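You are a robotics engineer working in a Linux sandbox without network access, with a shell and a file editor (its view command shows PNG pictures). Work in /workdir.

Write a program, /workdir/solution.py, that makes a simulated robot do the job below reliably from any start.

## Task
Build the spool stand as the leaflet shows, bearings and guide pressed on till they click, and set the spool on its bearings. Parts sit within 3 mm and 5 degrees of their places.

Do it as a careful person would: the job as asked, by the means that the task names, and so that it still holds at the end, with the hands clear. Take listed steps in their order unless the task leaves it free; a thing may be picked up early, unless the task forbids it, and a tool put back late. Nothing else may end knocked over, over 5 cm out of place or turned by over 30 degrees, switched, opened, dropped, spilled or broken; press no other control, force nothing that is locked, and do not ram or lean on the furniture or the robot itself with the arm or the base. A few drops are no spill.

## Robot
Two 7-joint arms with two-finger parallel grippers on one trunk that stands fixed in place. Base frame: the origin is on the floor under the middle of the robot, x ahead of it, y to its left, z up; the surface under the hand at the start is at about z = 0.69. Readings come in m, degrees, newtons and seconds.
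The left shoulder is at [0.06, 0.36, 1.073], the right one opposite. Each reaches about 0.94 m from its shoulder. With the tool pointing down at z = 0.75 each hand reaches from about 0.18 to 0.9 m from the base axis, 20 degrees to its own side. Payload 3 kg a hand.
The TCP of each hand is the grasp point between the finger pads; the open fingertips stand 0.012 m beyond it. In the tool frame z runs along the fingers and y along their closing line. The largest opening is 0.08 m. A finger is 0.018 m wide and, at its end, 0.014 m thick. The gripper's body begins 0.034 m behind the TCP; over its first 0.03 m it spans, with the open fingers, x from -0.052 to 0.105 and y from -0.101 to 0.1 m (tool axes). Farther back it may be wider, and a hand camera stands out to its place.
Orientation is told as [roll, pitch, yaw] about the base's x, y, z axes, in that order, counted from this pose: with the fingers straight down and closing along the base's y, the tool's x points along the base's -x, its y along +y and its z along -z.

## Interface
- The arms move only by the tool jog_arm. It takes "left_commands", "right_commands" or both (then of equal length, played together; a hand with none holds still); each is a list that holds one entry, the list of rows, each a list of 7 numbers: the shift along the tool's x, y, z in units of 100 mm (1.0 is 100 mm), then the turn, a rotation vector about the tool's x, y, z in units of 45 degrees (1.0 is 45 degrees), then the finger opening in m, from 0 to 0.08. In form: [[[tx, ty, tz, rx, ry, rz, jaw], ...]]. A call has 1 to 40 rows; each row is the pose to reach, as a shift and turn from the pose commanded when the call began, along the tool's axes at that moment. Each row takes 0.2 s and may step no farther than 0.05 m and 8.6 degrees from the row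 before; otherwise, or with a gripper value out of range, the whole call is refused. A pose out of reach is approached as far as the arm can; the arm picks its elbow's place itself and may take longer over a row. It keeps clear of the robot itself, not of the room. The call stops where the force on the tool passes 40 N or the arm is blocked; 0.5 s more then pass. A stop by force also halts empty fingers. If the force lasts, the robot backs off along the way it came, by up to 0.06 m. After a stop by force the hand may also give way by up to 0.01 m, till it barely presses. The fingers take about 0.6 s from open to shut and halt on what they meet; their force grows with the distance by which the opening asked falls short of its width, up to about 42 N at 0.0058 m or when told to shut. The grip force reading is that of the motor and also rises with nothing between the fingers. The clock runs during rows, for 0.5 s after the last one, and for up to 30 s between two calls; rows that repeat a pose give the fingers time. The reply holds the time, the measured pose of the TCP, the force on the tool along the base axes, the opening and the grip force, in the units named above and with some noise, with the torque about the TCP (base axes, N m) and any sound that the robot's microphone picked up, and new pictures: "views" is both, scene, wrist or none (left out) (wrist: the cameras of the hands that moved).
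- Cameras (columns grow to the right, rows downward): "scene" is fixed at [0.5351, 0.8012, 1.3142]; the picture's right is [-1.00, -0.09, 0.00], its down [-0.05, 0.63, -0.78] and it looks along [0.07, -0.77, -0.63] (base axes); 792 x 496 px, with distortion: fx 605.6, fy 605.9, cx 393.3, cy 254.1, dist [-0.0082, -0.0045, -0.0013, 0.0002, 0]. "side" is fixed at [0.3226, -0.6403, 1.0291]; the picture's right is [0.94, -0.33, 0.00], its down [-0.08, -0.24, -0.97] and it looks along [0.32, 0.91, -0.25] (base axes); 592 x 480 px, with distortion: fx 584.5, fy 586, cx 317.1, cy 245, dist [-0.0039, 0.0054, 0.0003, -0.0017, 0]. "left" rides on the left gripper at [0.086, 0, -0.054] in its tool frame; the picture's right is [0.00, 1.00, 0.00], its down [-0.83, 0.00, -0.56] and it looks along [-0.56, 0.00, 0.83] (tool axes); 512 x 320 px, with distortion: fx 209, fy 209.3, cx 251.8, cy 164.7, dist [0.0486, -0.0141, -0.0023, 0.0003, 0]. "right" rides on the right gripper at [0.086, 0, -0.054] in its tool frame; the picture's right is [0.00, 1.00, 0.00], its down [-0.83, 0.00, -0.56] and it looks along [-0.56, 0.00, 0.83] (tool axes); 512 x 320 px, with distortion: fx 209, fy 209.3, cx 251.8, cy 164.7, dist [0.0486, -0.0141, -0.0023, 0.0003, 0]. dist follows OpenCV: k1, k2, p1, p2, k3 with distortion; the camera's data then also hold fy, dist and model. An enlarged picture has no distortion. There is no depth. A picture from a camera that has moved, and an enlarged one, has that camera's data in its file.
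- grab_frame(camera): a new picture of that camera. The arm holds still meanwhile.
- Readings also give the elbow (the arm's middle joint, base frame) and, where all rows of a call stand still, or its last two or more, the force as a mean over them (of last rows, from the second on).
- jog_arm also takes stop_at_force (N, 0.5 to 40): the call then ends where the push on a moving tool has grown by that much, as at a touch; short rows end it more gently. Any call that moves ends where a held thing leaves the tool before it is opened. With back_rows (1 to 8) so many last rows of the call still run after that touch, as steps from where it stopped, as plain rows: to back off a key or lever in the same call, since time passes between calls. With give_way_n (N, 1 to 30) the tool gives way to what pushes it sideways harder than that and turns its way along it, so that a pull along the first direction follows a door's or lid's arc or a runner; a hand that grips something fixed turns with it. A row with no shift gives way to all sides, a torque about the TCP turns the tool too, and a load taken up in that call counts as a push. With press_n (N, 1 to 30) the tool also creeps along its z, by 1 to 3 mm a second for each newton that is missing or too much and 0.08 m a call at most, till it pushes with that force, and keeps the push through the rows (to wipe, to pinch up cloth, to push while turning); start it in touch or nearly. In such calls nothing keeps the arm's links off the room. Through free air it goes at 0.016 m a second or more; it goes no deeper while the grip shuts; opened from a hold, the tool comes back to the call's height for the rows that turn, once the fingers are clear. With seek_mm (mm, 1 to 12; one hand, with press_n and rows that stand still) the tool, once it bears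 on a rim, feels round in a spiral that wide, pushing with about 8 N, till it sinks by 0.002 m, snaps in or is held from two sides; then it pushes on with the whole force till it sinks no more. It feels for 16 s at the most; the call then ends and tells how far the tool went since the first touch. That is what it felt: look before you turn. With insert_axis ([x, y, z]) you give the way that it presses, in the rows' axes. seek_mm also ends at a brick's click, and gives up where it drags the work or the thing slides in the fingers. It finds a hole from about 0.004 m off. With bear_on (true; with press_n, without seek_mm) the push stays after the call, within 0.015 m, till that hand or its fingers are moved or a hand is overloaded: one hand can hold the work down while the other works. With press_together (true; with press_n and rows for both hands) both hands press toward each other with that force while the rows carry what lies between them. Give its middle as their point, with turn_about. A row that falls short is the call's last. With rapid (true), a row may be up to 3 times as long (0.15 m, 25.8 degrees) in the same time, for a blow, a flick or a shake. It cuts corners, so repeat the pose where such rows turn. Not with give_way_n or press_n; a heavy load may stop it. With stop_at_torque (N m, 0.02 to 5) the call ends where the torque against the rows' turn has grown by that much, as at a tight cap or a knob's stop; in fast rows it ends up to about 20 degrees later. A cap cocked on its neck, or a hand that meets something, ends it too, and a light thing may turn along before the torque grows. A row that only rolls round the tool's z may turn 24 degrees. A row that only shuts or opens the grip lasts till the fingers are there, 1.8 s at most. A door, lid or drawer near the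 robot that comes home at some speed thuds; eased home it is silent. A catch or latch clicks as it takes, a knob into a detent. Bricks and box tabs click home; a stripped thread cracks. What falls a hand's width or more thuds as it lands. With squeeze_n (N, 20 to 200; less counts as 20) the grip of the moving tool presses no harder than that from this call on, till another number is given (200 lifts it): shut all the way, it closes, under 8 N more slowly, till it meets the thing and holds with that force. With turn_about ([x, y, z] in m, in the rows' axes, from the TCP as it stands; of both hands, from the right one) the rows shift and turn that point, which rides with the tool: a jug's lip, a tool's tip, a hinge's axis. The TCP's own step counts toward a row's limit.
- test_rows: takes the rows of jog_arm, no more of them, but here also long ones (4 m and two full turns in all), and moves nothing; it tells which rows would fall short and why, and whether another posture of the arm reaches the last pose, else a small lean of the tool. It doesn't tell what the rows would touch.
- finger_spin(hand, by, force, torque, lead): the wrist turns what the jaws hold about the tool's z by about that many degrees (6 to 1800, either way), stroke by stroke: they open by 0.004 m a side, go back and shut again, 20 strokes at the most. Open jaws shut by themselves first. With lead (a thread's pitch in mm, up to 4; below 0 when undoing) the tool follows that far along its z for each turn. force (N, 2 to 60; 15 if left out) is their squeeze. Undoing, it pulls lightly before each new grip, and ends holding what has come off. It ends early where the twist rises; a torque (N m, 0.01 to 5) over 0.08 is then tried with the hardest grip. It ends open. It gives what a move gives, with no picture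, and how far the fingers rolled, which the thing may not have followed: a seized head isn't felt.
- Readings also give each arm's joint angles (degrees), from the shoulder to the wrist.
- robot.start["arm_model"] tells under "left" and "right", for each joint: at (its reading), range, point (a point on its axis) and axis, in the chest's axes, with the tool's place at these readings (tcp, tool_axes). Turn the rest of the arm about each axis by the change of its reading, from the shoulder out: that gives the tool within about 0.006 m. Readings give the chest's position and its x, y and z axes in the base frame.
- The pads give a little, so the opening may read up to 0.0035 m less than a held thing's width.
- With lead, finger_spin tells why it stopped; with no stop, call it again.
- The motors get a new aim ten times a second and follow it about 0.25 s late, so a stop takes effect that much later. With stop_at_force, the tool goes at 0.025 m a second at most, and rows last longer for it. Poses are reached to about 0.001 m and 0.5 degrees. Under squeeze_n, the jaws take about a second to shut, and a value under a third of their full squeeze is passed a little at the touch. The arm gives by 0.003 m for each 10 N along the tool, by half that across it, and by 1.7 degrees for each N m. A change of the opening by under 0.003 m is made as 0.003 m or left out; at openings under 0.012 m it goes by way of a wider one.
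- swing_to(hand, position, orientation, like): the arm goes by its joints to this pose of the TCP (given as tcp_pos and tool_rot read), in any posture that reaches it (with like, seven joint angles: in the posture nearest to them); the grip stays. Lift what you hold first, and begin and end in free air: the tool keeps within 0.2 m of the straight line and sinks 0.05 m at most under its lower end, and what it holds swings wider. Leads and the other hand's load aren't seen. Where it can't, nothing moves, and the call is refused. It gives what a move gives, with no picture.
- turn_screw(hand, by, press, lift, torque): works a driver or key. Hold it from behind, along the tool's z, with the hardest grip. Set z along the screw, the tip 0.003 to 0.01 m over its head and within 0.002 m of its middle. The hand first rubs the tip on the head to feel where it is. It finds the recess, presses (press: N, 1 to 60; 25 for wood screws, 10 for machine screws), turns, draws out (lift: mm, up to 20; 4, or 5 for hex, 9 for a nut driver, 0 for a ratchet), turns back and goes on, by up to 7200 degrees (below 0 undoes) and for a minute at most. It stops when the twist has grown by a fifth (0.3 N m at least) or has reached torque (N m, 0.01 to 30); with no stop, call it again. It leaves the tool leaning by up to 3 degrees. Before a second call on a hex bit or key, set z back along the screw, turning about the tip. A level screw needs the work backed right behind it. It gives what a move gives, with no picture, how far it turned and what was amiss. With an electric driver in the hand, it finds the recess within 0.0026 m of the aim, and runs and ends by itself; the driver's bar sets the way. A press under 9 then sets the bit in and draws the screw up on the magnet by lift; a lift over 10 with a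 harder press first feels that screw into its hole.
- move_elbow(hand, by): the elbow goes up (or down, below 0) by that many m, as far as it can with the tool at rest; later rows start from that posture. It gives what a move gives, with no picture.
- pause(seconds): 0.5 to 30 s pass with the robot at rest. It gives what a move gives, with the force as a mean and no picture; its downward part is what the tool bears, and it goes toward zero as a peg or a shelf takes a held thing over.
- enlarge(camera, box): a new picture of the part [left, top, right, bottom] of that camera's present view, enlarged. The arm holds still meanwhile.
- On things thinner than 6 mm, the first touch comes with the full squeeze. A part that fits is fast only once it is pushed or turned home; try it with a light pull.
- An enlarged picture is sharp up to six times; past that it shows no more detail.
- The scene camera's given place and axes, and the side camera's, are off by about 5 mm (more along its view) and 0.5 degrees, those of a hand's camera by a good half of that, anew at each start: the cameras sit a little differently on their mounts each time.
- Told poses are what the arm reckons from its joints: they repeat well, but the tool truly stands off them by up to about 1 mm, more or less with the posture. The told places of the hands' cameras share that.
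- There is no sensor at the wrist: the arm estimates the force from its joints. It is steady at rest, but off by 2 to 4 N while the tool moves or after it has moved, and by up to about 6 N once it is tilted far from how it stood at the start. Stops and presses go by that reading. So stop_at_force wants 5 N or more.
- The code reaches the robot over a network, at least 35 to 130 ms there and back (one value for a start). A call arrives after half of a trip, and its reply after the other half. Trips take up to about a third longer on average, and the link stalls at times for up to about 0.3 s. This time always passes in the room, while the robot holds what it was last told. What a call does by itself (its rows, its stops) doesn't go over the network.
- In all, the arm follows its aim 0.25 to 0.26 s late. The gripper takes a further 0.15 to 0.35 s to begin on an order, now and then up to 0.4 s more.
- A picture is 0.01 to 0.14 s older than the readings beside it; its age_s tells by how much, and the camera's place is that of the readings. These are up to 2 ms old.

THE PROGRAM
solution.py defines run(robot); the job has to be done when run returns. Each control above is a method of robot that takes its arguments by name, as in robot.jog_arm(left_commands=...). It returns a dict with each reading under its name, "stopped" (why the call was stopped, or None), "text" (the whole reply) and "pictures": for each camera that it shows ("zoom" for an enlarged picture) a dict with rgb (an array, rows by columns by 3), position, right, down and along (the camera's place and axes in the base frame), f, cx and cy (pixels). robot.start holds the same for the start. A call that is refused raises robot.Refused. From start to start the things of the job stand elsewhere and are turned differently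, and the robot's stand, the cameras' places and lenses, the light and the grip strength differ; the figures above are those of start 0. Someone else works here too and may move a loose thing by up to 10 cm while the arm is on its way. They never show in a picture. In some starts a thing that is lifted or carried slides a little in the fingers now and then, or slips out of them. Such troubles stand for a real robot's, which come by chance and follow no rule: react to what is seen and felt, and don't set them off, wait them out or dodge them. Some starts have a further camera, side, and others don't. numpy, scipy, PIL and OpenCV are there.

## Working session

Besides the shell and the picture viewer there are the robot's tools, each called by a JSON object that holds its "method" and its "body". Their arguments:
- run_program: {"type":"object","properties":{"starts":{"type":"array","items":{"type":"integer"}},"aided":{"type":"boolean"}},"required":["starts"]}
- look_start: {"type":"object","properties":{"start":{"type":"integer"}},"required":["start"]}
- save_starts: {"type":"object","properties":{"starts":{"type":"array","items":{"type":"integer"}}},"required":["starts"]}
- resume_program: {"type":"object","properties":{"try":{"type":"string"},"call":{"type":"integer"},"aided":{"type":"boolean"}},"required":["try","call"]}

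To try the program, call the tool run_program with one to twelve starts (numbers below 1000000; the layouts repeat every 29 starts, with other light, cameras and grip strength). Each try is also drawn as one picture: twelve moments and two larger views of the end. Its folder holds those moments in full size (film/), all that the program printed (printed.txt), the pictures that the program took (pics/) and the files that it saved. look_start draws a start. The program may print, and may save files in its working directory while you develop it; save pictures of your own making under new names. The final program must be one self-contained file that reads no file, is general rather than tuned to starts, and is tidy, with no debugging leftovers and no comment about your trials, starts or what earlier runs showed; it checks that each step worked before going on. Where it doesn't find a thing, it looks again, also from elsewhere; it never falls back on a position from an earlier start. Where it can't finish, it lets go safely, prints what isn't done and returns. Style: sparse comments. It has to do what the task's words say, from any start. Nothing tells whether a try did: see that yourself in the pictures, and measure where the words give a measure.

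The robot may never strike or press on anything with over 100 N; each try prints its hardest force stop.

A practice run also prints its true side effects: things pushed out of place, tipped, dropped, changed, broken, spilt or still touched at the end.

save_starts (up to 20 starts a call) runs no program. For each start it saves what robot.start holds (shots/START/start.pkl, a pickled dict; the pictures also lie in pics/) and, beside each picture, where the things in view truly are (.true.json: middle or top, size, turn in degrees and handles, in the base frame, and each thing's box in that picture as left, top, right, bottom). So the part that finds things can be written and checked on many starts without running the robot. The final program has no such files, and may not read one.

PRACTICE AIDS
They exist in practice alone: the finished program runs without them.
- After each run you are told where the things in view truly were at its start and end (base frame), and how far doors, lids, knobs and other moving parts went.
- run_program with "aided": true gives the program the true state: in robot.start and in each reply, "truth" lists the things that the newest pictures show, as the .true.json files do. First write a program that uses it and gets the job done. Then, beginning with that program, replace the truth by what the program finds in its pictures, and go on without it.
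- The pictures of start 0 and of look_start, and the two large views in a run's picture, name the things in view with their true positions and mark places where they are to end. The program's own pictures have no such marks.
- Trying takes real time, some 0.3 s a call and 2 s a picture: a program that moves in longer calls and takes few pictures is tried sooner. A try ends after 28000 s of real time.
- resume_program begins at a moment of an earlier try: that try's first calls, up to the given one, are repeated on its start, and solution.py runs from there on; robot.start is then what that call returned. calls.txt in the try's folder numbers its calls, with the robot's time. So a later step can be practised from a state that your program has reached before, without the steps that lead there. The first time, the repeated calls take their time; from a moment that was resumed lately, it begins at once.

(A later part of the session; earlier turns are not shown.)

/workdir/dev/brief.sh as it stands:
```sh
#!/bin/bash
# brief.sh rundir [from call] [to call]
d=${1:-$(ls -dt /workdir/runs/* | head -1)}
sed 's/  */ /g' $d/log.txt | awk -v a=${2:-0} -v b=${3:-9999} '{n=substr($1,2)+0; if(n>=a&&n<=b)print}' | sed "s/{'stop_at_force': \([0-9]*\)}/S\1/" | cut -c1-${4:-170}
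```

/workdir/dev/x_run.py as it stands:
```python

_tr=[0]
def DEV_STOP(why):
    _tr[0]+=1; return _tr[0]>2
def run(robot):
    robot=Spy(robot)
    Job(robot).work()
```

```bash
cd /workdir; grep ROOM runs/025_start0/log.txt | sed 's/  */ /g'| cut -c1-400;  dev/brief.sh runs/025_start0 194 203 220; echo; dev/brief.sh runs/025_start2 184 190 260; dev/brief.sh runs/025_start2 210 219 160;  grep ROOM runs/025_start2/log.txt | sed 's/  */ /g'| tail -1; ls runs/025_start2/pics | tail -3
```

```text
[16] ROOM spool[ 663 -140]-12 cradle[ 663 -140]-12 leaflet[872 108]-9 base[708 130]-111 frame[531 170]-16 frame[613 384]157 guide[ 556 -108]-82 bearing[525 109]-82 bearing[533 56]-82 bearing[540 4]-82 bearing[547 -48]-82 board[540 4]-82 bearing[992 700]0
[51] ROOM spool[ 664 -138]-11 cradle[ 664 -138]-11 leaflet[868 80]-6 base[683 137]-115 frame[557 415]-180 frame[726 476]15 guide[ 556 -104]-82 bearing[525 113]-82 bearing[533 60]-82 bearing[540 8]-82 bearing[547 -44]-82 board[540 8]-82
[183] ROOM spool[ 665 -140]-12 cradle[ 665 -140]-12 leaflet[872 100]-8 base[684 135]-115 frame[728 476]14 guide[ 552 -100]-84 bearing[529 109]-84 bearing[534 57]-84 bearing[540 4]-84 bearing[546 -49]-84 board[540 4]-84
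[214] ROOM spool[ 666 -138]-10 cradle[ 666 -138]-10 leaflet[872 96]-7 base[685 135]-115 frame[728 476]14 guide[ 560 -104]-82 bearing[525 105]-82 bearing[533 52]-82 bearing[540 0]-82 bearing[547 -52]-82 board[540 0]-82
[194] jog l t=417.0 [543.8 -44.9 738.2] [ 0. 36.5 125.9] F [-2.4 -0.5 0.5] w 0.04 q [ 53 113 86] 
[195] fit65 None share 0.90 [547.7 -49.84 709. ] rpy[ 0. 0. -84.] moved [-0.05 -0.17 0. ] [0. 0. 0.]
[196] jog l t=418.2 [545.8 -46.3 730. ] [ 0. 36.5 125.9] F [-2.2 -1.8 1.2] w 0.04 q [ 52 112 86] 
[196] >> lower left 
[197] jog l t=419.9 [546.5 -45.6 710.9] [ 0. 36.5 125.9] F [-3. -1. 0.4] w 0.04 q [ 51 111 88] S10 
[197] << lower [-0.99]
[198] jog l t=421.7 [546.5 -45.6 711. ] [ 0. 36.5 125.9] F [-2.9 -1. 0.3] w 0.0212 q [ 51 111 88] 
[199] jog l t=423.5 [546.1 -46.3 741.1] [ 0. 36.5 125.9] F [-1.5 -0.9 -0.9] w 0.0212 q [ 52 113 88] 
[199] >> set_bearing frame 
[200] jog l t=431.4 [755.8 516.9 726.5] [ 0.1 36.8 164.4] F [-1.5 1.4 0.1] w 0.0212 q [24 93 76] 
[200] >> see_load left
[201] fit66 None share 0.37 [760.25 515.56 725.37] rpy[ -2.3 -0.06 -105.71] moved [-0.84 1.2 3.55] [-2.47 -0. 0. ]
[201] !! see_load the bearing does not sit as it should in the left hand
[201] !! set_bearing the bearing does not sit as it should in the left hand
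[201] !! build_side the bearing does not sit as it should in the left hand
[201] >> recover
[202] jog l t=433.4 [755.7 517.1 746.4] [ 0.1 36.8 164.3] F [-0.9 1.1 -0.1] w 0.0212 q [23 95 78] 
[203] jog r t=435.0 [ 420. -480.2 1019.6] [ 0.1 -0.1 0. ] F [-0.3 -0.3 1.3] w 0.0798 q [ 0 153 -18] 
[203] >> set_down left 

[184] jog l t=446.8 [671.4 569.9 717.9] [ 0.4 -0.3 -29.9] F [-0.4 -2.5 2.5] w 0.024 q [ 13 100 -36] 
[185] jog l t=448.7 [668.5 568.4 761.3] [ -0.1 -0.2 -29.9] F [-1.1 -3. -0.2] w 0.024 q [ 15 103 -37] 
[186] jog r t=450.5 [ 418.8 -479.5 1019.7] [ 0. -0.1 -0.3] F [-2.2 3.7 -0.5] w 0.0297 q [-21 153 -8] 
[186] >> look_round
[187] jog l t=451.4 [668.5 568.3 761.3] [ -0.1 -0.2 -29.9] F [-1.1 -3.1 0.1] w 0.024 q [ 15 103 -37] 
[188] jog l t=458.2 [ 520.9 239.9 1046.3] [-0.3 0.5 -0.1] F [-0.1 -0.9 -0.2] w 0.08 q [ 25 134 9] 
[188] !! look_round the left arm fell short
[188] !! recover the left arm fell short
[188] >> recover
[189] jog r t=460.1 [ 418.8 -479.5 1019.7] [ 0. -0.1 -0.3] F [-1.2 3.3 -0.4] w 0.0297 q [-21 153 -8] 
[189] >> look_round
[190] jog l t=462.1 [ 520. 320.2 1060.5] [ 0.1 0.2 -0.1] F [ 0.5 -2.9 1.5] w 0.08 q [ 19 135 0] 
[210] fit95 orange share 0.95 [684.05 612.77 693.53] rpy[ 0.03 0.07 103.64] moved [ 1.35 -1.96 -0.47] [0.03 0.07 0.13]
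[210] fit96 None share 1.00 [666.77 565.29 705.33] rpy[ 0.03 0.07 103.64] moved [-0.08 -0.01 1.04] [0. 0. 0.]
[210] << bearing_gaps [-0.76, None]
[210] >> fetch_bearing
[210] >> pick left bearing 0.04 
[211] jog l t=522.2 [671.8 608.1 778.6] [ -0.2 0.2 103.5] F [ 1.1 -2.5 -0.3] w 0.08 q [-14 99 70] 
[212] jog l t=530.7 [572.3 -3. 739.8] [ 0.3 0.2 37.3] F [-0.9 -1.7 1. ] w 0.04 q [ 1 106 73] 
[213] !! pick the bearing is not where it was
[213] >> pick left bearing 0.04 
[214] jog l t=532.8 [564.6 -55.7 739.7] [ 0.3 0.2 37.3] F [ 1. -0.6 0.8] w 0.04 q [ 1 99 77] 
[215] !! pick the bearing is not where it was
[215] >> pick left bearing 0.04 
[216] jog l t=534.9 [ 557.2 -108. 739.9] [ 0.3 0.2 37.3] F [-0.8 -0.7 1. ] w 0.04 q [ 1 91 81] 
[217] !! pick the bearing is not where it was
[217] >> pick left bearing 0.04 
[218] jog l t=537.7 [ 553.3 -158.7 739.5] [ 0.1 30.3 22.3] F [ 1.3 -1.6 1.7] w 0.04 q [18 60 55] 
[219] fit97 None share 0.43 [ 554.03 -157.98 709. ] rpy[ 0. 0. -98.] moved [-0.23 0.2 0. ] [0. 0. 0.]
[219] !! pick the bearing is not where it was
[219] !! fetch_bearing no loose bearing is to be had
[219] !! build_side no loose bearing is to be had
[208] ROOM spool[ 754 -287]12 cradle[ 754 -287]12 leaflet[884 -60]9 base[656 136]120 frame[682 611]104 guide[ 544 -216]-98 bearing[571 -3]-98 bearing[563 -56]-98 bearing[ 556 -108]-98 bearing[ 549 -160]-98 board[ 556 -108]-98
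257_zoom.png
259_zoom.json
259_zoom.png
```

```bash
cd /workdir; ls; wc -l src/*.py dev/hooks.py dev/x_run.py; cat dev/mk.sh; cat src/a_geom.py src/b_vision.py
```

```text
dev
pics
runs
shots
solution.py
src
start0
tools_summary.py
  113 src/a_geom.py
  250 src/b_vision.py
  168 src/c_arm.py
  104 src/d_room.py
  135 src/e_survey.py
  165 src/f_hands.py
   43 src/g_push.py
  333 src/h_job.py
   88 dev/hooks.py
    7 dev/x_run.py
 1406 total
#!/bin/bash
# usage: dev/mk.sh [extra files]  -> solution.py
cd /workdir; cat src/[a-y]_*.py "$@" > solution.py; python3 -c "import ast;ast.parse(open('/workdir/solution.py').read())"
import copy
import itertools

import cv2
import numpy as np
from scipy.ndimage import gaussian_filter1d
from scipy.spatial import ConvexHull, cKDTree
from scipy.spatial.transform import Rotation

MM, TABLE = 0.001, 0.69
X, Y, UP = np.eye(3)


class Trouble(Exception):
    """A step did not work; the caller may look again and retry."""


# ---------------------------------------------------------------- poses (4 x 4)

def pose(rot=None, pos=(0, 0, 0)):
    out = np.eye(4)
    if rot is not None:
        out[:3, :3] = rot
    out[:3, 3] = pos
    return out


def shift(x, y, z):
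    return pose(None, (x, y, z))


def turn(axis, degrees):
    axis = np.eye(3)["xyz".index(axis)] if isinstance(axis, str) else unit(axis)
    return pose(Rotation.from_rotvec(axis * np.radians(degrees)).as_matrix())


def facing(x, z, pos):
    return pose(np.stack([x, np.cross(z, x), z], 1), pos)


def twist(x):
    return pose(Rotation.from_rotvec(x[3:]).as_matrix(), x[:3])


def untwist(p):
    return np.r_[p[:3, 3], Rotation.from_matrix(p[:3, :3]).as_rotvec()]


def inv(p):
    return pose(p[:3, :3].T, -p[:3, :3].T @ p[:3, 3])


def put(p, points):
    return np.asarray(points) @ p[:3, :3].T + p[:3, 3]


def unit(v):
    v = np.asarray(v, float)
    return v / np.maximum(np.linalg.norm(v, axis=-1, keepdims=True), 1e-12)


def heading(degrees):
    return np.array([np.cos(np.radians(degrees)), np.sin(np.radians(degrees)), 0.0])


def bearing_of(v):
    return float(np.degrees(np.arctan2(v[1], v[0])))


def wrap(degrees):
    return (degrees + 180) % 360 - 180


def flat(x, y, z, yaw):
    return shift(x, y, z) @ turn("z", yaw)


def raised(p, height):
    return shift(0, 0, height) @ p


def apart(a, b):
    d = untwist(inv(a) @ b)
    return float(np.linalg.norm(d[:3])), float(np.degrees(np.linalg.norm(d[3:])))


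def between(a, b, t):
    rot = a[:3, :3] @ twist(untwist(inv(a) @ b) * t)[:3, :3]
    return pose(rot, a[:3, 3] * (1 - t) + b[:3, 3] * t)


def stepped(poses, step):
    """The way through these poses, after the first, in steps of at most this length and 7 degrees."""
    path = []
    for a, b in zip(poses, poses[1:]):
        far, turned = apart(a, b)
        count = int(max(far / step, turned / 7)) + 1
        path += [between(a, b, (k + 1) / count) for k in range(count)]
    return path


DOWN = pose(np.diag([-1.0, 1.0, -1.0]))
FLIP = turn("z", 180)
CAMERA = pose(np.array([[0, -0.8273, -0.5617], [1, 0, 0], [0, -0.5617, 0.8273]]), (0.086, 0, -0.054))
CAMERA[:3, :3] = Rotation.from_matrix(CAMERA[:3, :3]).as_matrix()


def hold(point, yaw, lean=0):
    """Tool pose at a point: fingers down, camera toward yaw + 180, the hand leaning toward yaw."""
    return flat(*point, yaw) @ turn("y", lean) @ DOWN


OPEN, STRETCHED = 0.08, 40
# ---------------------------------------------------------------- pictures and edge fitting

def tint(rgb, name):
    """How strongly pixels show a part's colour: about 0 on the table, 1 on the part."""
    r, g, b = (rgb[..., k] + 6.0 for k in range(3))
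    if name == "orange":
        glare = np.interp(r, (200, 245), (1, 1.9))
        return np.minimum(glare * np.minimum((r - g) / (r + g) / 0.26, (r - b) / (r + b) / 0.40), 1.1)
    if name == "blue":
        return np.minimum((b - r) / (b + r) / 0.30, (b - g) / (b + g) / 0.14)
    if name == "teal":
        return np.minimum(np.minimum((g - r) / (g + r), (b - r) / (b + r)) / 0.28, 1.3 + (g - b) / (g + b) / 0.15)
    if name == "purple":
        return np.minimum((r - g) / (r + g) / 0.16, (b - g) / (b + g) / 0.24)
    raise ValueError(name)


class Picture:
    """An undistorted, white-balanced picture from a hand's camera."""

    def __init__(self, raw, hand, mount, white=(1, 1, 1)):
        self.rgb = (raw["rgb"] / np.asarray(white)).astype(np.float32)
        self.f, self.centre = raw["f"], np.array([raw["cx"], raw["cy"]])
        self.size = np.array(self.rgb.shape[1::-1])
        self.hand, self.mount, self.hidden = hand, mount, np.zeros(self.rgb.shape[:2], np.uint8)

    @property
    def camera(self):
        return self.hand @ self.mount

    def project(self, points):
        q = put(inv(self.camera), points)
        return q[..., :2] / np.maximum(q[..., 2:], 1e-3) * self.f + self.centre

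    def ray(self, uv):
        d = (np.asarray(uv, float) - self.centre) / self.f
        return unit(np.concatenate([d, np.ones_like(d[..., :1])], -1)) @ self.camera[:3, :3].T

    def on_level(self, uv, z):
        eye, d = self.camera[:3, 3], self.ray(uv)
        return eye + d * (z - eye[2]) / d[..., 2:]

    def sample(self, uv, image=None):
        image, spots = self.rgb if image is None else image, np.reshape(uv, (-1, 2)).astype(np.float32)
        table = np.concatenate([spots, np.zeros((1024 - len(spots) % 1024, 2), np.float32)]).reshape(-1, 1024, 2)
        values = cv2.remap(image, table, None, cv2.INTER_LINEAR, borderMode=cv2.BORDER_REPLICATE)
        return values.reshape(-1, *image.shape[2:])[:len(spots)].reshape(*np.shape(uv)[:-1], *image.shape[2:])

    def hide(self, points):
        cv2.fillConvexPoly(self.hidden, cv2.convexHull(self.project(points).clip(-9e3, 9e3).astype(np.int32)), 1)

    def hide_fingers(self, jaw):
        for side in (-1, 1):
            for zs, ys in (((-0.008, 0.013), (-0.001, 0.016)), ((-0.035, -0.006), (0.005, 0.03))):
                self.hide(put(self.hand, [(x, side * (jaw / 2 + y), z) for x in (-0.012, 0.012) for y in ys for z in zs]))

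    def shows(self, uv, margin=0):
        return ((uv > margin) & (uv < self.size - 1 - margin)).all(-1) & (self.sample(uv, self.hidden) == 0)


class Shape:
    """Sample points on a part's edges, each with the normals of the two faces that meet there.

    An OUTLINE is a silhouette of the part's colour. On a face that looks at the camera, a STEP is
    where it gets darker, and a HOLE where it does so within the part's colour."""
    OUTLINE, HOLE, STEP = range(3)

    def __init__(self, colour=None):
        self.colour, self.rows = colour, []

    def line(self, a, b, face, other, kind, step):
        a, b = np.asarray(a, float), np.asarray(b, float)
        n = max(1, int(round(np.linalg.norm(b - a) / step)))
        for t in (np.arange(n) + 0.5) / n:
            self.rows.append(np.r_[a + (b - a) * t, unit(b - a), face, other, kind])

    def loop(self, corners, z, face, kind, step, at=np.eye(4), outward=1):
        rot = at[:3, :3]
        for a, b in zip(corners, np.roll(corners, -1, 0)):
            d = unit(np.subtract(b, a)) * outward
            self.line(put(at, [*a, z]), put(at, [*b, z]), rot @ [0, 0, face], rot @ [d[1], -d[0], 0], kind, step)

    def prism(self, corners, z0, z1, step, at=np.eye(4)):
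        self.loop(corners, z1, 1, self.OUTLINE, step, at)
        self.loop(corners, z0, -1, self.OUTLINE, step, at)
        sides = [at[:3, :3] @ [d[1], -d[0], 0] for d in unit(np.roll(corners, -1, 0) - corners)]
        for corner, face, other in zip(corners, sides, np.roll(sides, 1, 0)):
            self.line(put(at, [*corner, z0]), put(at, [*corner, z1]), face, other, self.OUTLINE, step / 2)

    def ring(self, radius, z, face, kind, n, at=np.eye(4), outward=1):
        for a in np.arange(n) * 360 / n:
            out, rot = heading(a), at[:3, :3]
            self.rows.append(np.r_[put(at, out * radius + UP * z), rot @ heading(a + 90), rot @ UP * face,
                                   rot @ out * outward, kind])

    def points(self, at):
        return put(at, np.array(self.rows)[:, :3])

    def seen_from(self, eye):
        rows = np.array(self.rows)
        point, along, face, other, kind = rows[:, :3], rows[:, 3:6], rows[:, 6:9], rows[:, 9:12], rows[:, 12]
        view = unit(eye - point)
        a, b = (view * face).sum(1), (view * other).sum(1)
        show = np.where(kind == self.OUTLINE, a * b < 0, a > 0.1)
        out = np.where((kind == self.OUTLINE)[:, None], face + other, other)
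        return point[show], along[show], out[show], kind[show]


def find_edges(picture, shape, at, reach):
    """Image edges within reach (m) of the shape's own: model points, pixels, normals, and how many were due."""
    point, along, out, kind = shape.seen_from(put(inv(at), picture.camera[:3, 3]))
    uv = picture.project(put(at, point))
    keep = picture.shows(uv, 5)
    point, along, out, kind, uv = (a[keep] for a in (point, along, out, kind, uv))
    if not len(point):
        return point, uv, uv, 0
    tangent = unit(picture.project(put(at, point + along * 1e-4)) - uv)
    normal = tangent[:, ::-1] * [-1, 1]
    normal *= np.where(((picture.project(put(at, point + out * 1e-4)) - uv) * normal).sum(1) < 0, -1, 1)[:, None]
    span = np.maximum(reach * picture.f / np.linalg.norm(put(at, point) - picture.camera[:3, 3], axis=1), 1.5)
    s = np.arange(-np.ceil(span.max()) - 4, np.ceil(span.max()) + 4.1, 0.5)
    line = uv[:, None] + s[None, :, None] * normal[:, None]
    profile = sum(picture.sample(line + k * tangent[:, None]) for k in (-2, -1, 0, 1, 2)) / 5
    slope = gaussian_filter1d(profile, 1.8, axis=1, order=1) * 2
    smooth = gaussian_filter1d(profile, 1.5, axis=1)
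    inner, outer = np.roll(smooth, 5, 1), np.roll(smooth, -5, 1)
    strength = np.linalg.norm(slope, axis=-1)
    good = strength > 0.03 * np.linalg.norm(smooth, axis=-1) + 1.0
    if shape.colour:
        mine, theirs = tint(inner, shape.colour), tint(outer, shape.colour)
        coloured = (mine > 0.5) & np.where((kind == Shape.HOLE)[:, None], theirs > 0.1, theirs < mine - 0.35)
        good &= coloured | (kind == Shape.STEP)[:, None]
    good &= (outer.sum(-1) < 0.85 * inner.sum(-1)) | (kind == Shape.OUTLINE)[:, None]
    good &= (strength >= np.roll(strength, 1, 1)) & (strength >= np.roll(strength, -1, 1)) & (abs(s) <= span[:, None])
    score = good * strength * np.exp(-0.5 * (s / span[:, None]) ** 2)
    i, rows = score.argmax(1).clip(1, len(s) - 2), np.arange(len(point))
    lo, mid, hi = strength[rows, i - 1], strength[rows, i], strength[rows, i + 1]
    offset = s[i] + 0.25 * (lo - hi) / np.minimum(lo - 2 * mid + hi, -1e-6)
    ok = score[rows, i] > 0
    return point[ok], (uv + offset[:, None] * normal)[ok], normal[ok], len(point)


def contrast(picture, shape, at, offsets, gap=0.7 * MM):
    """For each offset of the shape (in its own axes): how well its bright-to-dark steps meet the picture's."""
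    rows = np.array(shape.rows)
    rows = rows[rows[:, 12] == Shape.STEP]
    light = np.log(picture.rgb.mean(-1) + 6)
    inner, outer = (picture.sample(picture.project(put(at, offsets[:, None] + rows[:, :3] + way * rows[:, 9:12])), light)
                    for way in (-gap, gap))
    return (inner - outer).clip(-0.7, 0.7).mean(1) / 0.7


def grid(*spans, step):
    return np.array(list(itertools.product(*(np.arange(-round(s / step), round(s / step) + 1) * step for s in spans))))


def misfit(picture, at, edges):
    point, pixel, normal, _ = edges
    return ((picture.project(put(at, point)) - pixel) * normal).sum(1)


def refine(residuals, x, soft):
    """Robust Gauss-Newton steps on x, which is scaled so that its prior is 0 give or take 1."""
    for _ in range(4):
        r = residuals(x)
        jac = np.stack([(residuals(x + step) - r) / 0.01 for step in np.eye(len(x)) * 0.01], 1)
        weight = min(1, 60 / len(r)) / (soft ** 2 + r ** 2)
        x = x - np.linalg.solve(jac.T * weight @ jac + np.eye(len(x)), jac.T * weight @ r + x)
    return x


def fit(picture, shape, guess, slack, reach):
    """The part's pose from its edges, and the share of them that agree.

    slack: how far each of the guess's own six freedoms may be off (m, degrees; 0 holds it)."""
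    slack, x = np.r_[slack[:3], np.radians(slack[3:])], np.zeros(6)
    scale = picture.f / np.linalg.norm(shape.points(guess).mean(0) - picture.camera[:3, 3])
    for step in (reach, reach, reach / 2, reach / 4, 0.5 * MM, 0.4 * MM):
        edges = find_edges(picture, shape, guess @ twist(x * slack), step)
        if len(edges[0]) < 8:
            return guess, 0.0
        x = refine(lambda y: misfit(picture, guess @ twist(y * slack), edges), x, max(0.5, 0.25 * step * scale))
    at = guess @ twist(x * slack)
    return at, float((abs(misfit(picture, at, edges)) < max(1, 0.2 * MM * scale)).sum() / edges[3])


def box(x0, x1, y0, y1):
    return np.array([(x0, y0), (x1, y0), (x1, y1), (x0, y1)])


# ---------------------------------------------------------------- the parts
# Base: origin in the middle of its top, x toward the guide's socket.
# Frame: origin in the middle of its foot, half-way through the plate; y to the lobes, z along the pins.
# Bearing: origin in the middle of its upper face. Guide: origin at its foot, x through the eye.
# Spool: origin in its middle, y along its axis.

BASE_HEIGHT, BASE_OUTLINE = 0.016, box(-0.084, 0.084, -0.043, 0.043)
SLOT_X, SLOT_Y, SLOT_DEPTH, SOCKET_X = -0.012, 0.0285, 0.010, 0.070
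PLATE, PIN_X, PIN_Y, PIN_TOP, BEARING_TOP = 0.008, 0.042, 0.028, 0.0135, 0.0125
EYE, SOCKET_DEPTH, SPOOL_HEIGHT = 0.067, 0.010, 0.087
LOBE = [(0.042 + 0.018 * np.cos(a), 0.032 + 0.018 * np.sin(a)) for a in np.radians(np.arange(0, 151, 15))]
FRAME_OUTLINE = np.array([(-0.06, 0), (0.06, 0), *LOBE, (0.014, 0.02), (-0.014, 0.02), *[(-x, y) for x, y in LOBE[::-1]]])
BASE_HOLES = [box(SLOT_X - 0.0603, SLOT_X + 0.0603, y - 0.0042, y + 0.0042) for y in (SLOT_Y, -SLOT_Y)]
BASE_HOLES.append(box(SOCKET_X - 0.0052, SOCKET_X + 0.0052, -0.0052, 0.0052))


def base_shape():
    shape = Shape("blue")
    shape.prism(BASE_OUTLINE, -0.014, 0, 0.004)
    for hole in BASE_HOLES:
        shape.loop(hole, 0, 1, Shape.HOLE, 0.004, outward=-1)
    return shape


def frame_shape():
    shape = Shape("orange")
    shape.prism(FRAME_OUTLINE, -PLATE / 2, PLATE / 2, 0.003)
    return shape


def bearing_shape():
    shape = Shape()
    shape.ring(0.00586, -0.0003, 1, Shape.STEP, 24)
    shape.ring(0.00931, -0.0003, 1, Shape.STEP, 36, outward=-1)
    return shape


def circle(radius, n):
    return np.array([heading(a)[:2] * radius for a in np.arange(n) * 360 / n])


def guide_shape():
    shape = Shape("teal")
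    shape.prism(box(-0.005, 0.005, -0.005, 0.005), 0, 0.055, 0.003)
    shape.prism(circle(0.011, 24), -0.005, 0.005, 0.003, facing(Y, X, (0, 0, EYE)))
    return shape


def spool_shape():
    shape = Shape("purple")
    for a in range(0, 360, 5):
        out, before, after, along = put(turn("x", 90), [heading(a + b) for b in (0, -2.5, 2.5, 90)])
        shape.line(out * 0.064 - Y * 0.018, out * 0.064 + Y * 0.018, before, after, Shape.OUTLINE, 0.003)
        for side in (-1, 1):
            shape.rows.append(np.r_[out * 0.07 + Y * side * 0.02, along, out, -Y * side, Shape.STEP])
    return shape


BASE, FRAME, BEARING, GUIDE, SPOOL = base_shape(), frame_shape(), bearing_shape(), guide_shape(), spool_shape()
SHAPES = {"base": BASE, "frame": FRAME, "bearing": BEARING, "guide": GUIDE, "spool": SPOOL}
```

```bash
cd /workdir; cat src/c_arm.py src/d_room.py
```

```text
# ---------------------------------------------------------------- one arm

def finger_shape(jaw):
    shape, face = Shape(), (1, 0, -1)
    for side in (-1, 1):
        def y(beyond):
            return side * (jaw / 2 + beyond)
        shape.line((0.00918, y(0.0035), 0.00938), (0.00918, y(0.0085), 0.00938), face, (0, 0, -1), Shape.STEP, MM)
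        shape.line((0.00918, y(0.00934), 0.008), (0.00918, y(0.00934), -0.005), face, (0, -side, 0), Shape.STEP, 1.3 * MM)
        shape.line((-0.00918, y(0.0035), -0.00533), (-0.00918, y(0.0075), -0.00533), face, (1, 0, 0), Shape.STEP, MM)
    return shape


class Arm:
    def __init__(self, robot, name, readings):
        self.robot, self.name, self.readings = robot, name, readings
        model = robot.start["arm_model"][name]
        self.zero, self.range = np.array(model["at"]), np.array(model["range"])
        self.axes, self.points = unit(model["axis"]), np.array(model["point"])
        self.home = pose(Rotation.from_matrix(np.transpose(model["tool_axes"])).as_matrix(), model["tcp"])
        self.chest = pose(np.transpose(robot.start["chest axes"]), robot.start["chest position"])
        self.shoulder = put(self.chest, self.points[0])
        self.aim, self.jaw = self.pose, min(self.width, OPEN)
        self.mount, self.white, self.load, self.sounds = CAMERA, np.ones(3), None, ""

    def read(self, key):
        return np.array(self.readings[f"{self.name}_{key}"], float)

    @property
    def pose(self):
        rot = Rotation.from_euler("xyz", self.read("tool_rot"), degrees=True).as_matrix()
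        return pose(rot, self.read("tcp_pos")) @ DOWN

    @property
    def width(self):
        return float(self.read("gripper_width"))

    def forward(self, q):
        """Tool poses, joint axes and joint points for rows of joint angles."""
        chain, axes, points = np.tile(self.chest, (len(q), 1, 1)), [], []
        for angle, axis, point in zip(np.radians(q - self.zero).T, self.axes, self.points):
            axes.append(chain[:, :3, :3] @ axis)
            points.append(chain[:, :3, :3] @ point + chain[:, :3, 3])
            step = np.tile(np.eye(4), (len(q), 1, 1))
            step[:, :3, :3] = Rotation.from_rotvec(np.outer(angle, axis)).as_matrix()
            step[:, :3, 3] = point - step[:, :3, :3] @ point
            chain = chain @ step
        return chain @ self.home, np.stack(axes, 1), np.stack(points, 1)

    def solve(self, poses, any_roll=False):
        """Elbow-up joint angles for tool poses, their joint points, and the room left to any limit (degrees)."""
        poses = np.array(poses).reshape(-1, 4, 4)
        q, used = np.tile([0.0, 20, 0, 100, 0, 60, 0], (len(poses), 1)), [0, 1, 3, 4, 5]
        way = poses[:, :3, 3] - 0.2 * poses[:, :3, 2] - self.shoulder
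        q[:, 0] = np.degrees(np.arctan2(way[:, 1], way[:, 0])) * np.sign(self.axes[0, 2])
        for _ in range(22):
            tool, axes, points = self.forward(q)
            tip, z = tool[:, None, :3, 3], tool[:, None, :3, 2]
            error = np.concatenate([poses[:, :3, 3] - tip[:, 0], 0.3 * (poses[:, :3, 2] - z[:, 0])], 1)
            jac = np.concatenate([np.cross(axes, tip - points), 0.3 * np.cross(axes, z)], 2)[:, used]
            step = np.degrees(np.linalg.solve(jac @ jac.transpose(0, 2, 1) + 4e-4 * np.eye(5), jac @ error[..., None])[..., 0])
            q[:, used] += step / np.maximum(abs(step).max(1, keepdims=True) / 20, 1)
            q[:, 3] = q[:, 3].clip(STRETCHED - 8, None)
        x, wanted, middle = tool[:, :3, 0], poses[:, :3, 0], self.range[6].mean()
        roll = np.degrees(np.arctan2((np.cross(x, wanted) * axes[:, 6]).sum(1), (x * wanted).sum(1)))
        q[:, 6] = middle + wrap(roll - middle)
        room = np.minimum(q - self.range[:, 0], self.range[:, 1] - q)[:, :6 if any_roll else 7]
        room = np.minimum(room.min(1), q[:, 3] - STRETCHED)
        return q, points, np.where(np.linalg.norm(error, axis=1) < 0.002, room, -90)

    def follow(self, path, touching=False, **options):
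        """Plays poses as rows and tells whether a touch that was asked for ended them."""
        while path:
            back = inv(self.aim)
            steps = [untwist(back @ p) for p in path[:40]]
            steps = list(itertools.takewhile(lambda s: np.linalg.norm(s[3:]) < 2.8, steps))
            rows = [[*map(float, s[:3] * 10), *map(float, np.degrees(s[3:]) / 45), float(self.jaw)] for s in steps]
            reply = self.robot.jog_arm(**{self.name + "_commands": [rows]}, **options)
            self.readings.update(reply)
            self.sounds += str(reply.get("heard") or "")
            self.aim, path = path[len(rows) - 1], path[len(rows):]
            far, turned = apart(self.aim, self.pose)
            if reply["stopped"] or (not path and not touching and (far > 0.0018 or turned > 1.2)):
                self.aim = self.pose
            if self.load and self.width < self.held - 0.003:
                kind, self.load = self.load.kind, None
                raise Trouble(f"the {kind} slipped out of the {self.name} hand")
            if reply["stopped"]:
                if "stop_at_force" not in options:
                    raise Trouble(f"the {self.name} arm was stopped: {reply['stopped']}")
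                return True
        if not touching and (far > 0.006 or turned > 4):
            raise Trouble(f"the {self.name} arm fell short")
        return False

    def move(self, *targets, step=0.035, rest=1, **options):
        path = stepped([self.aim, *targets], step)
        return self.follow(path + path[-1:] * rest, **options)

    def route(self, target, height):
        """Poses that rise, cross at this height while the joints turn evenly, and come down on the target."""
        ends = [raised(p, max(0, height - p[2, 3])) for p in (self.aim, target)]
        q0, q1 = self.read("joint angles"), self.solve(target)[0][0]
        share = np.linspace(0, 1, int(max(abs(q1 - q0).max() / 15, apart(*ends)[0] / 0.04)) + 2)[1:-1]
        turns = self.forward(q0 + np.outer(share, q1 - q0))[0] if len(share) else []
        return [ends[0], *(pose(p[:3, :3], between(*ends, t)[:3, 3]) for p, t in zip(turns, share)), ends[1], target]

    def grip(self, jaw):
        self.jaw, self.load = jaw, None
        self.follow([self.aim] * 3, touching=True)
        return self.width

    def take(self, kind, at, low, high):
        """Shuts the fingers on a thing at this pose; their opening has to come to rest between low and high."""
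        self.held = self.grip(0)
        if not low < self.held < high:
            raise Trouble(f"the {self.name} hand did not get hold of the {kind}")
        self.load = Thing(kind, inv(self.pose) @ at)

    def photo(self, points=None, margin=0.008):
        """An enlarged picture that shows these points, or the whole view."""
        view = Picture(self.robot.start["pictures"][self.name], self.pose, self.mount)
        low, high = np.zeros(2), view.size
        if points is not None:
            points = np.reshape(points, (-1, 3))
            uv = view.project(points)
            pad = margin * view.f / np.linalg.norm(points - view.camera[:3, 3], axis=1).min()
            low, high = (uv.min(0) - pad).clip(0, view.size), (uv.max(0) + pad).clip(0, view.size)
            half = view.size * np.clip(((high - low) / view.size).max(), 1 / 6, 1) / 2
            middle = ((low + high) / 2).clip(half, view.size - half)
            low, high = middle - half, middle + half
        reply = self.robot.enlarge(camera=self.name, box=[int(round(v)) for v in (*low, *high)])
        raw = reply["pictures"]["zoom"]
        rot = Rotation.from_matrix(np.stack([raw["right"], raw["down"], raw["along"]], 1)).as_matrix()
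        hand = pose(rot @ CAMERA[:3, :3].T, self.pose[:3, 3])
        picture = Picture(raw, hand, self.mount, self.white)
        picture.hide_fingers(self.width)
        return picture

    def calibrate(self):
        """Finds how the camera sits on the hand from pictures of the fingers."""
        shots = []
        for jaw in (0.03, OPEN):
            shape = finger_shape(self.grip(jaw))
            picture = self.photo(shape.points(self.pose), 0.012)
            picture.hidden[:] = 0
            shots.append((picture, shape))

        def remount(x):
            for picture, _ in shots:
                picture.mount = shift(*x[:3] * 3 * MM) @ CAMERA @ twist(np.r_[0, 0, 0, np.radians(x[3:] * 0.3)])

        def residuals(x):
            remount(x)
            return np.concatenate([misfit(p, p.hand, e) for (p, _), e in zip(shots, found)])

        offsets = grid(0.012, 0.012, 0.012, step=MM)
        score = sum(contrast(p, shape, p.hand, offsets, MM) for p, shape in shots)
        x = np.r_[-offsets[score.argmax()] / (3 * MM), 0, 0, 0]
        for reach in (0.002, 0.0015, 0.001, 0.0005):
            remount(x)
            found = [find_edges(p, shape, p.hand, reach) for p, shape in shots]
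            x = refine(residuals, x, 1.0)
        if (abs(residuals(x)) < 1).sum() < 0.5 * sum(e[3] for e in found):
            raise Trouble(f"the {self.name} camera does not show the fingers clearly")
        self.mount = shots[0][0].mount


# ---------------------------------------------------------------- what the hands have to keep off

def block(x0, x1, y0, y1, z0, z1, step=0.007):
    spans = ((x0, x1), (y0, y1), (z0, z1))
    points = np.array(list(itertools.product(*(np.linspace(a, b, int((b - a) / step) + 2) for a, b in spans))))
    return points[np.isclose(points[:, :, None], spans).any((1, 2))]


def drum(radius, z0, z1, step=0.007):
    points = block(-radius, radius, -radius, radius, z0, z1, step)
    points[:, :2] *= np.minimum(1, radius / (np.linalg.norm(points[:, :2], axis=1, keepdims=True) + 1e-9))
    return points


PEGS = (-0.106, -0.053, 0, 0.053, 0.106)
PLATE_CLOUD = np.concatenate([FRAME.points(np.eye(4))[::2], block(-0.05, 0.05, 0.006, 0.014, -0.004, 0.004, 0.01)])
CLOUDS = {
    "base": block(-0.084, 0.084, -0.043, 0.043, -BASE_HEIGHT, 0, 0.009),
    "frame": np.concatenate([PLATE_CLOUD] + [drum(0.011, 0.005, 0.015) + (x, PIN_Y, 0) for x in (-PIN_X, PIN_X)]),
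    "bearing": drum(0.011, -0.007, 0),
    "board": np.concatenate([block(-0.128, 0.128, -0.02, 0.02, -0.004, 0, 0.009), [(x, 0, 0.014) for x in PEGS]]),
    "guide": np.concatenate([block(-0.005, 0.005, -0.005, 0.005, 0, 0.056), block(-0.005, 0.005, -0.011, 0.011, 0.056, 0.078)]),
    "spool": put(turn("x", 90), drum(0.07, -0.023, 0.023, 0.01)),
    "cradle": block(-0.05, 0.05, -0.03, 0.03, 0, 0.018, 0.009),
    "leaflet": block(0, 0, -0.23, 0.23, 0, 0.3, 0.012),
}


class Thing:
    """A thing at a pose, with the parts that are built onto it (at poses in its own axes)."""

    def __init__(self, kind, at):
        self.kind, self.at, self.parts = kind, at, []
        self.height = at[2, 3]

    @property
    def place(self):
        return self.at[:3, 3]

    @property
    def level(self):
        return flat(*self.place[:2], self.height, bearing_of(self.at[:3, 0]))

    @property
    def cloud(self):
        return put(self.at, np.concatenate([CLOUDS[self.kind]] + [part.cloud for part in self.parts]))


def hand_boxes(jaw):
    """Boxes (low corner, high corner) round the fingers, the gripper's body and its camera."""
    boxes = [((-0.022, -0.104, -0.05), (0.022, 0.104, -0.034)), ((-0.032, -0.104, -0.105), (0.032, 0.104, -0.05)),
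             ((-0.052, -0.018, -0.08), (0, 0.018, -0.036)), ((0, -0.024, -0.092), (0.107, 0.024, -0.036))]
    for inner, outer, z0, z1 in ((0, 0.015, -0.008, 0.012), (0.002, 0.022, -0.021, -0.008), (0.006, 0.029, -0.034, -0.021)):
        boxes += [((-0.01, jaw / 2 + inner, z0), (0.01, jaw / 2 + outer, z1)),
                  ((-0.01, -jaw / 2 - outer, z0), (0.01, -jaw / 2 - inner, z1))]
    return np.array(boxes)


def inset(outline, points):
    """How far points lie inside a convex outline."""
    return -(np.asarray(points)[..., :2] @ outline.equations[:, :2].T + outline.equations[:, 2]).max(-1)


class Room:
    def __init__(self):
        self.things, self.top = [], None

    def all(self, *kinds):
        return [thing for thing in self.things if thing.kind in kinds]

    def one(self, kind):
        if not self.all(kind):
            raise Trouble(f"no {kind} is in sight")
        return self.all(kind)[0]

    def tree(self, skip=()):
        return cKDTree(np.concatenate([t.cloud for t in self.things if t not in skip] + [[(9.0, 9.0, 9.0)]]))

    def distance(self, points, things):
        """Level distance from points to the nearest of these things."""
        cloud = np.concatenate([thing.cloud for thing in things] + [[(9.0, 9.0, 9.0)]])
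        return cKDTree(cloud[:, :2]).query(np.asarray(points)[..., :2])[0]

    def clearance(self, arm, poses, jaw, skip=(), any_roll=False, limit=0.02):
        """For each tool pose, the gap (up to limit) between the things and the arm with its load; -1 out of reach."""
        poses, tree, boxes = np.array(poses).reshape(-1, 4, 4), self.tree(skip), hand_boxes(jaw)
        _, joints, room = arm.solve(poses, any_roll)
        middle, half = boxes.mean(1), (boxes[:, 1] - boxes[:, 0]) / 2
        load, gaps = arm.load.cloud if arm.load else None, np.full(len(poses), -1.0)
        for k in np.flatnonzero(room > 0):
            at, (elbow, wrist) = poses[k], joints[k, 3:5]
            balls = np.array([put(at, (0, 0, -0.125)), put(at, (0, 0, -0.2)), wrist, 0.8 * wrist + 0.2 * elbow])
            gap = (tree.query(balls, distance_upper_bound=0.11)[0] - (0.05, 0.065, 0.085, 0.07)).min()
            near = put(inv(at), tree.data[tree.query_ball_point(put(at, (0, 0, -0.045)), 0.13 + limit)])
            near = near[near[:, 2] < 0.012 + limit]
            if len(near):
                gap = min(gap, np.linalg.norm((abs(near[:, None] - middle) - half).clip(0), axis=2).min())
            if arm.load:
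                gap = min(gap, tree.query(put(at, load), distance_upper_bound=limit)[0].min())
            height = put(at, middle)[:, 2] - half @ abs(at[2, :3]) - TABLE
            gaps[k] = min(gap, height[:4].min(), limit) if height[4:].min() > -0.002 else 0
        return gaps
```

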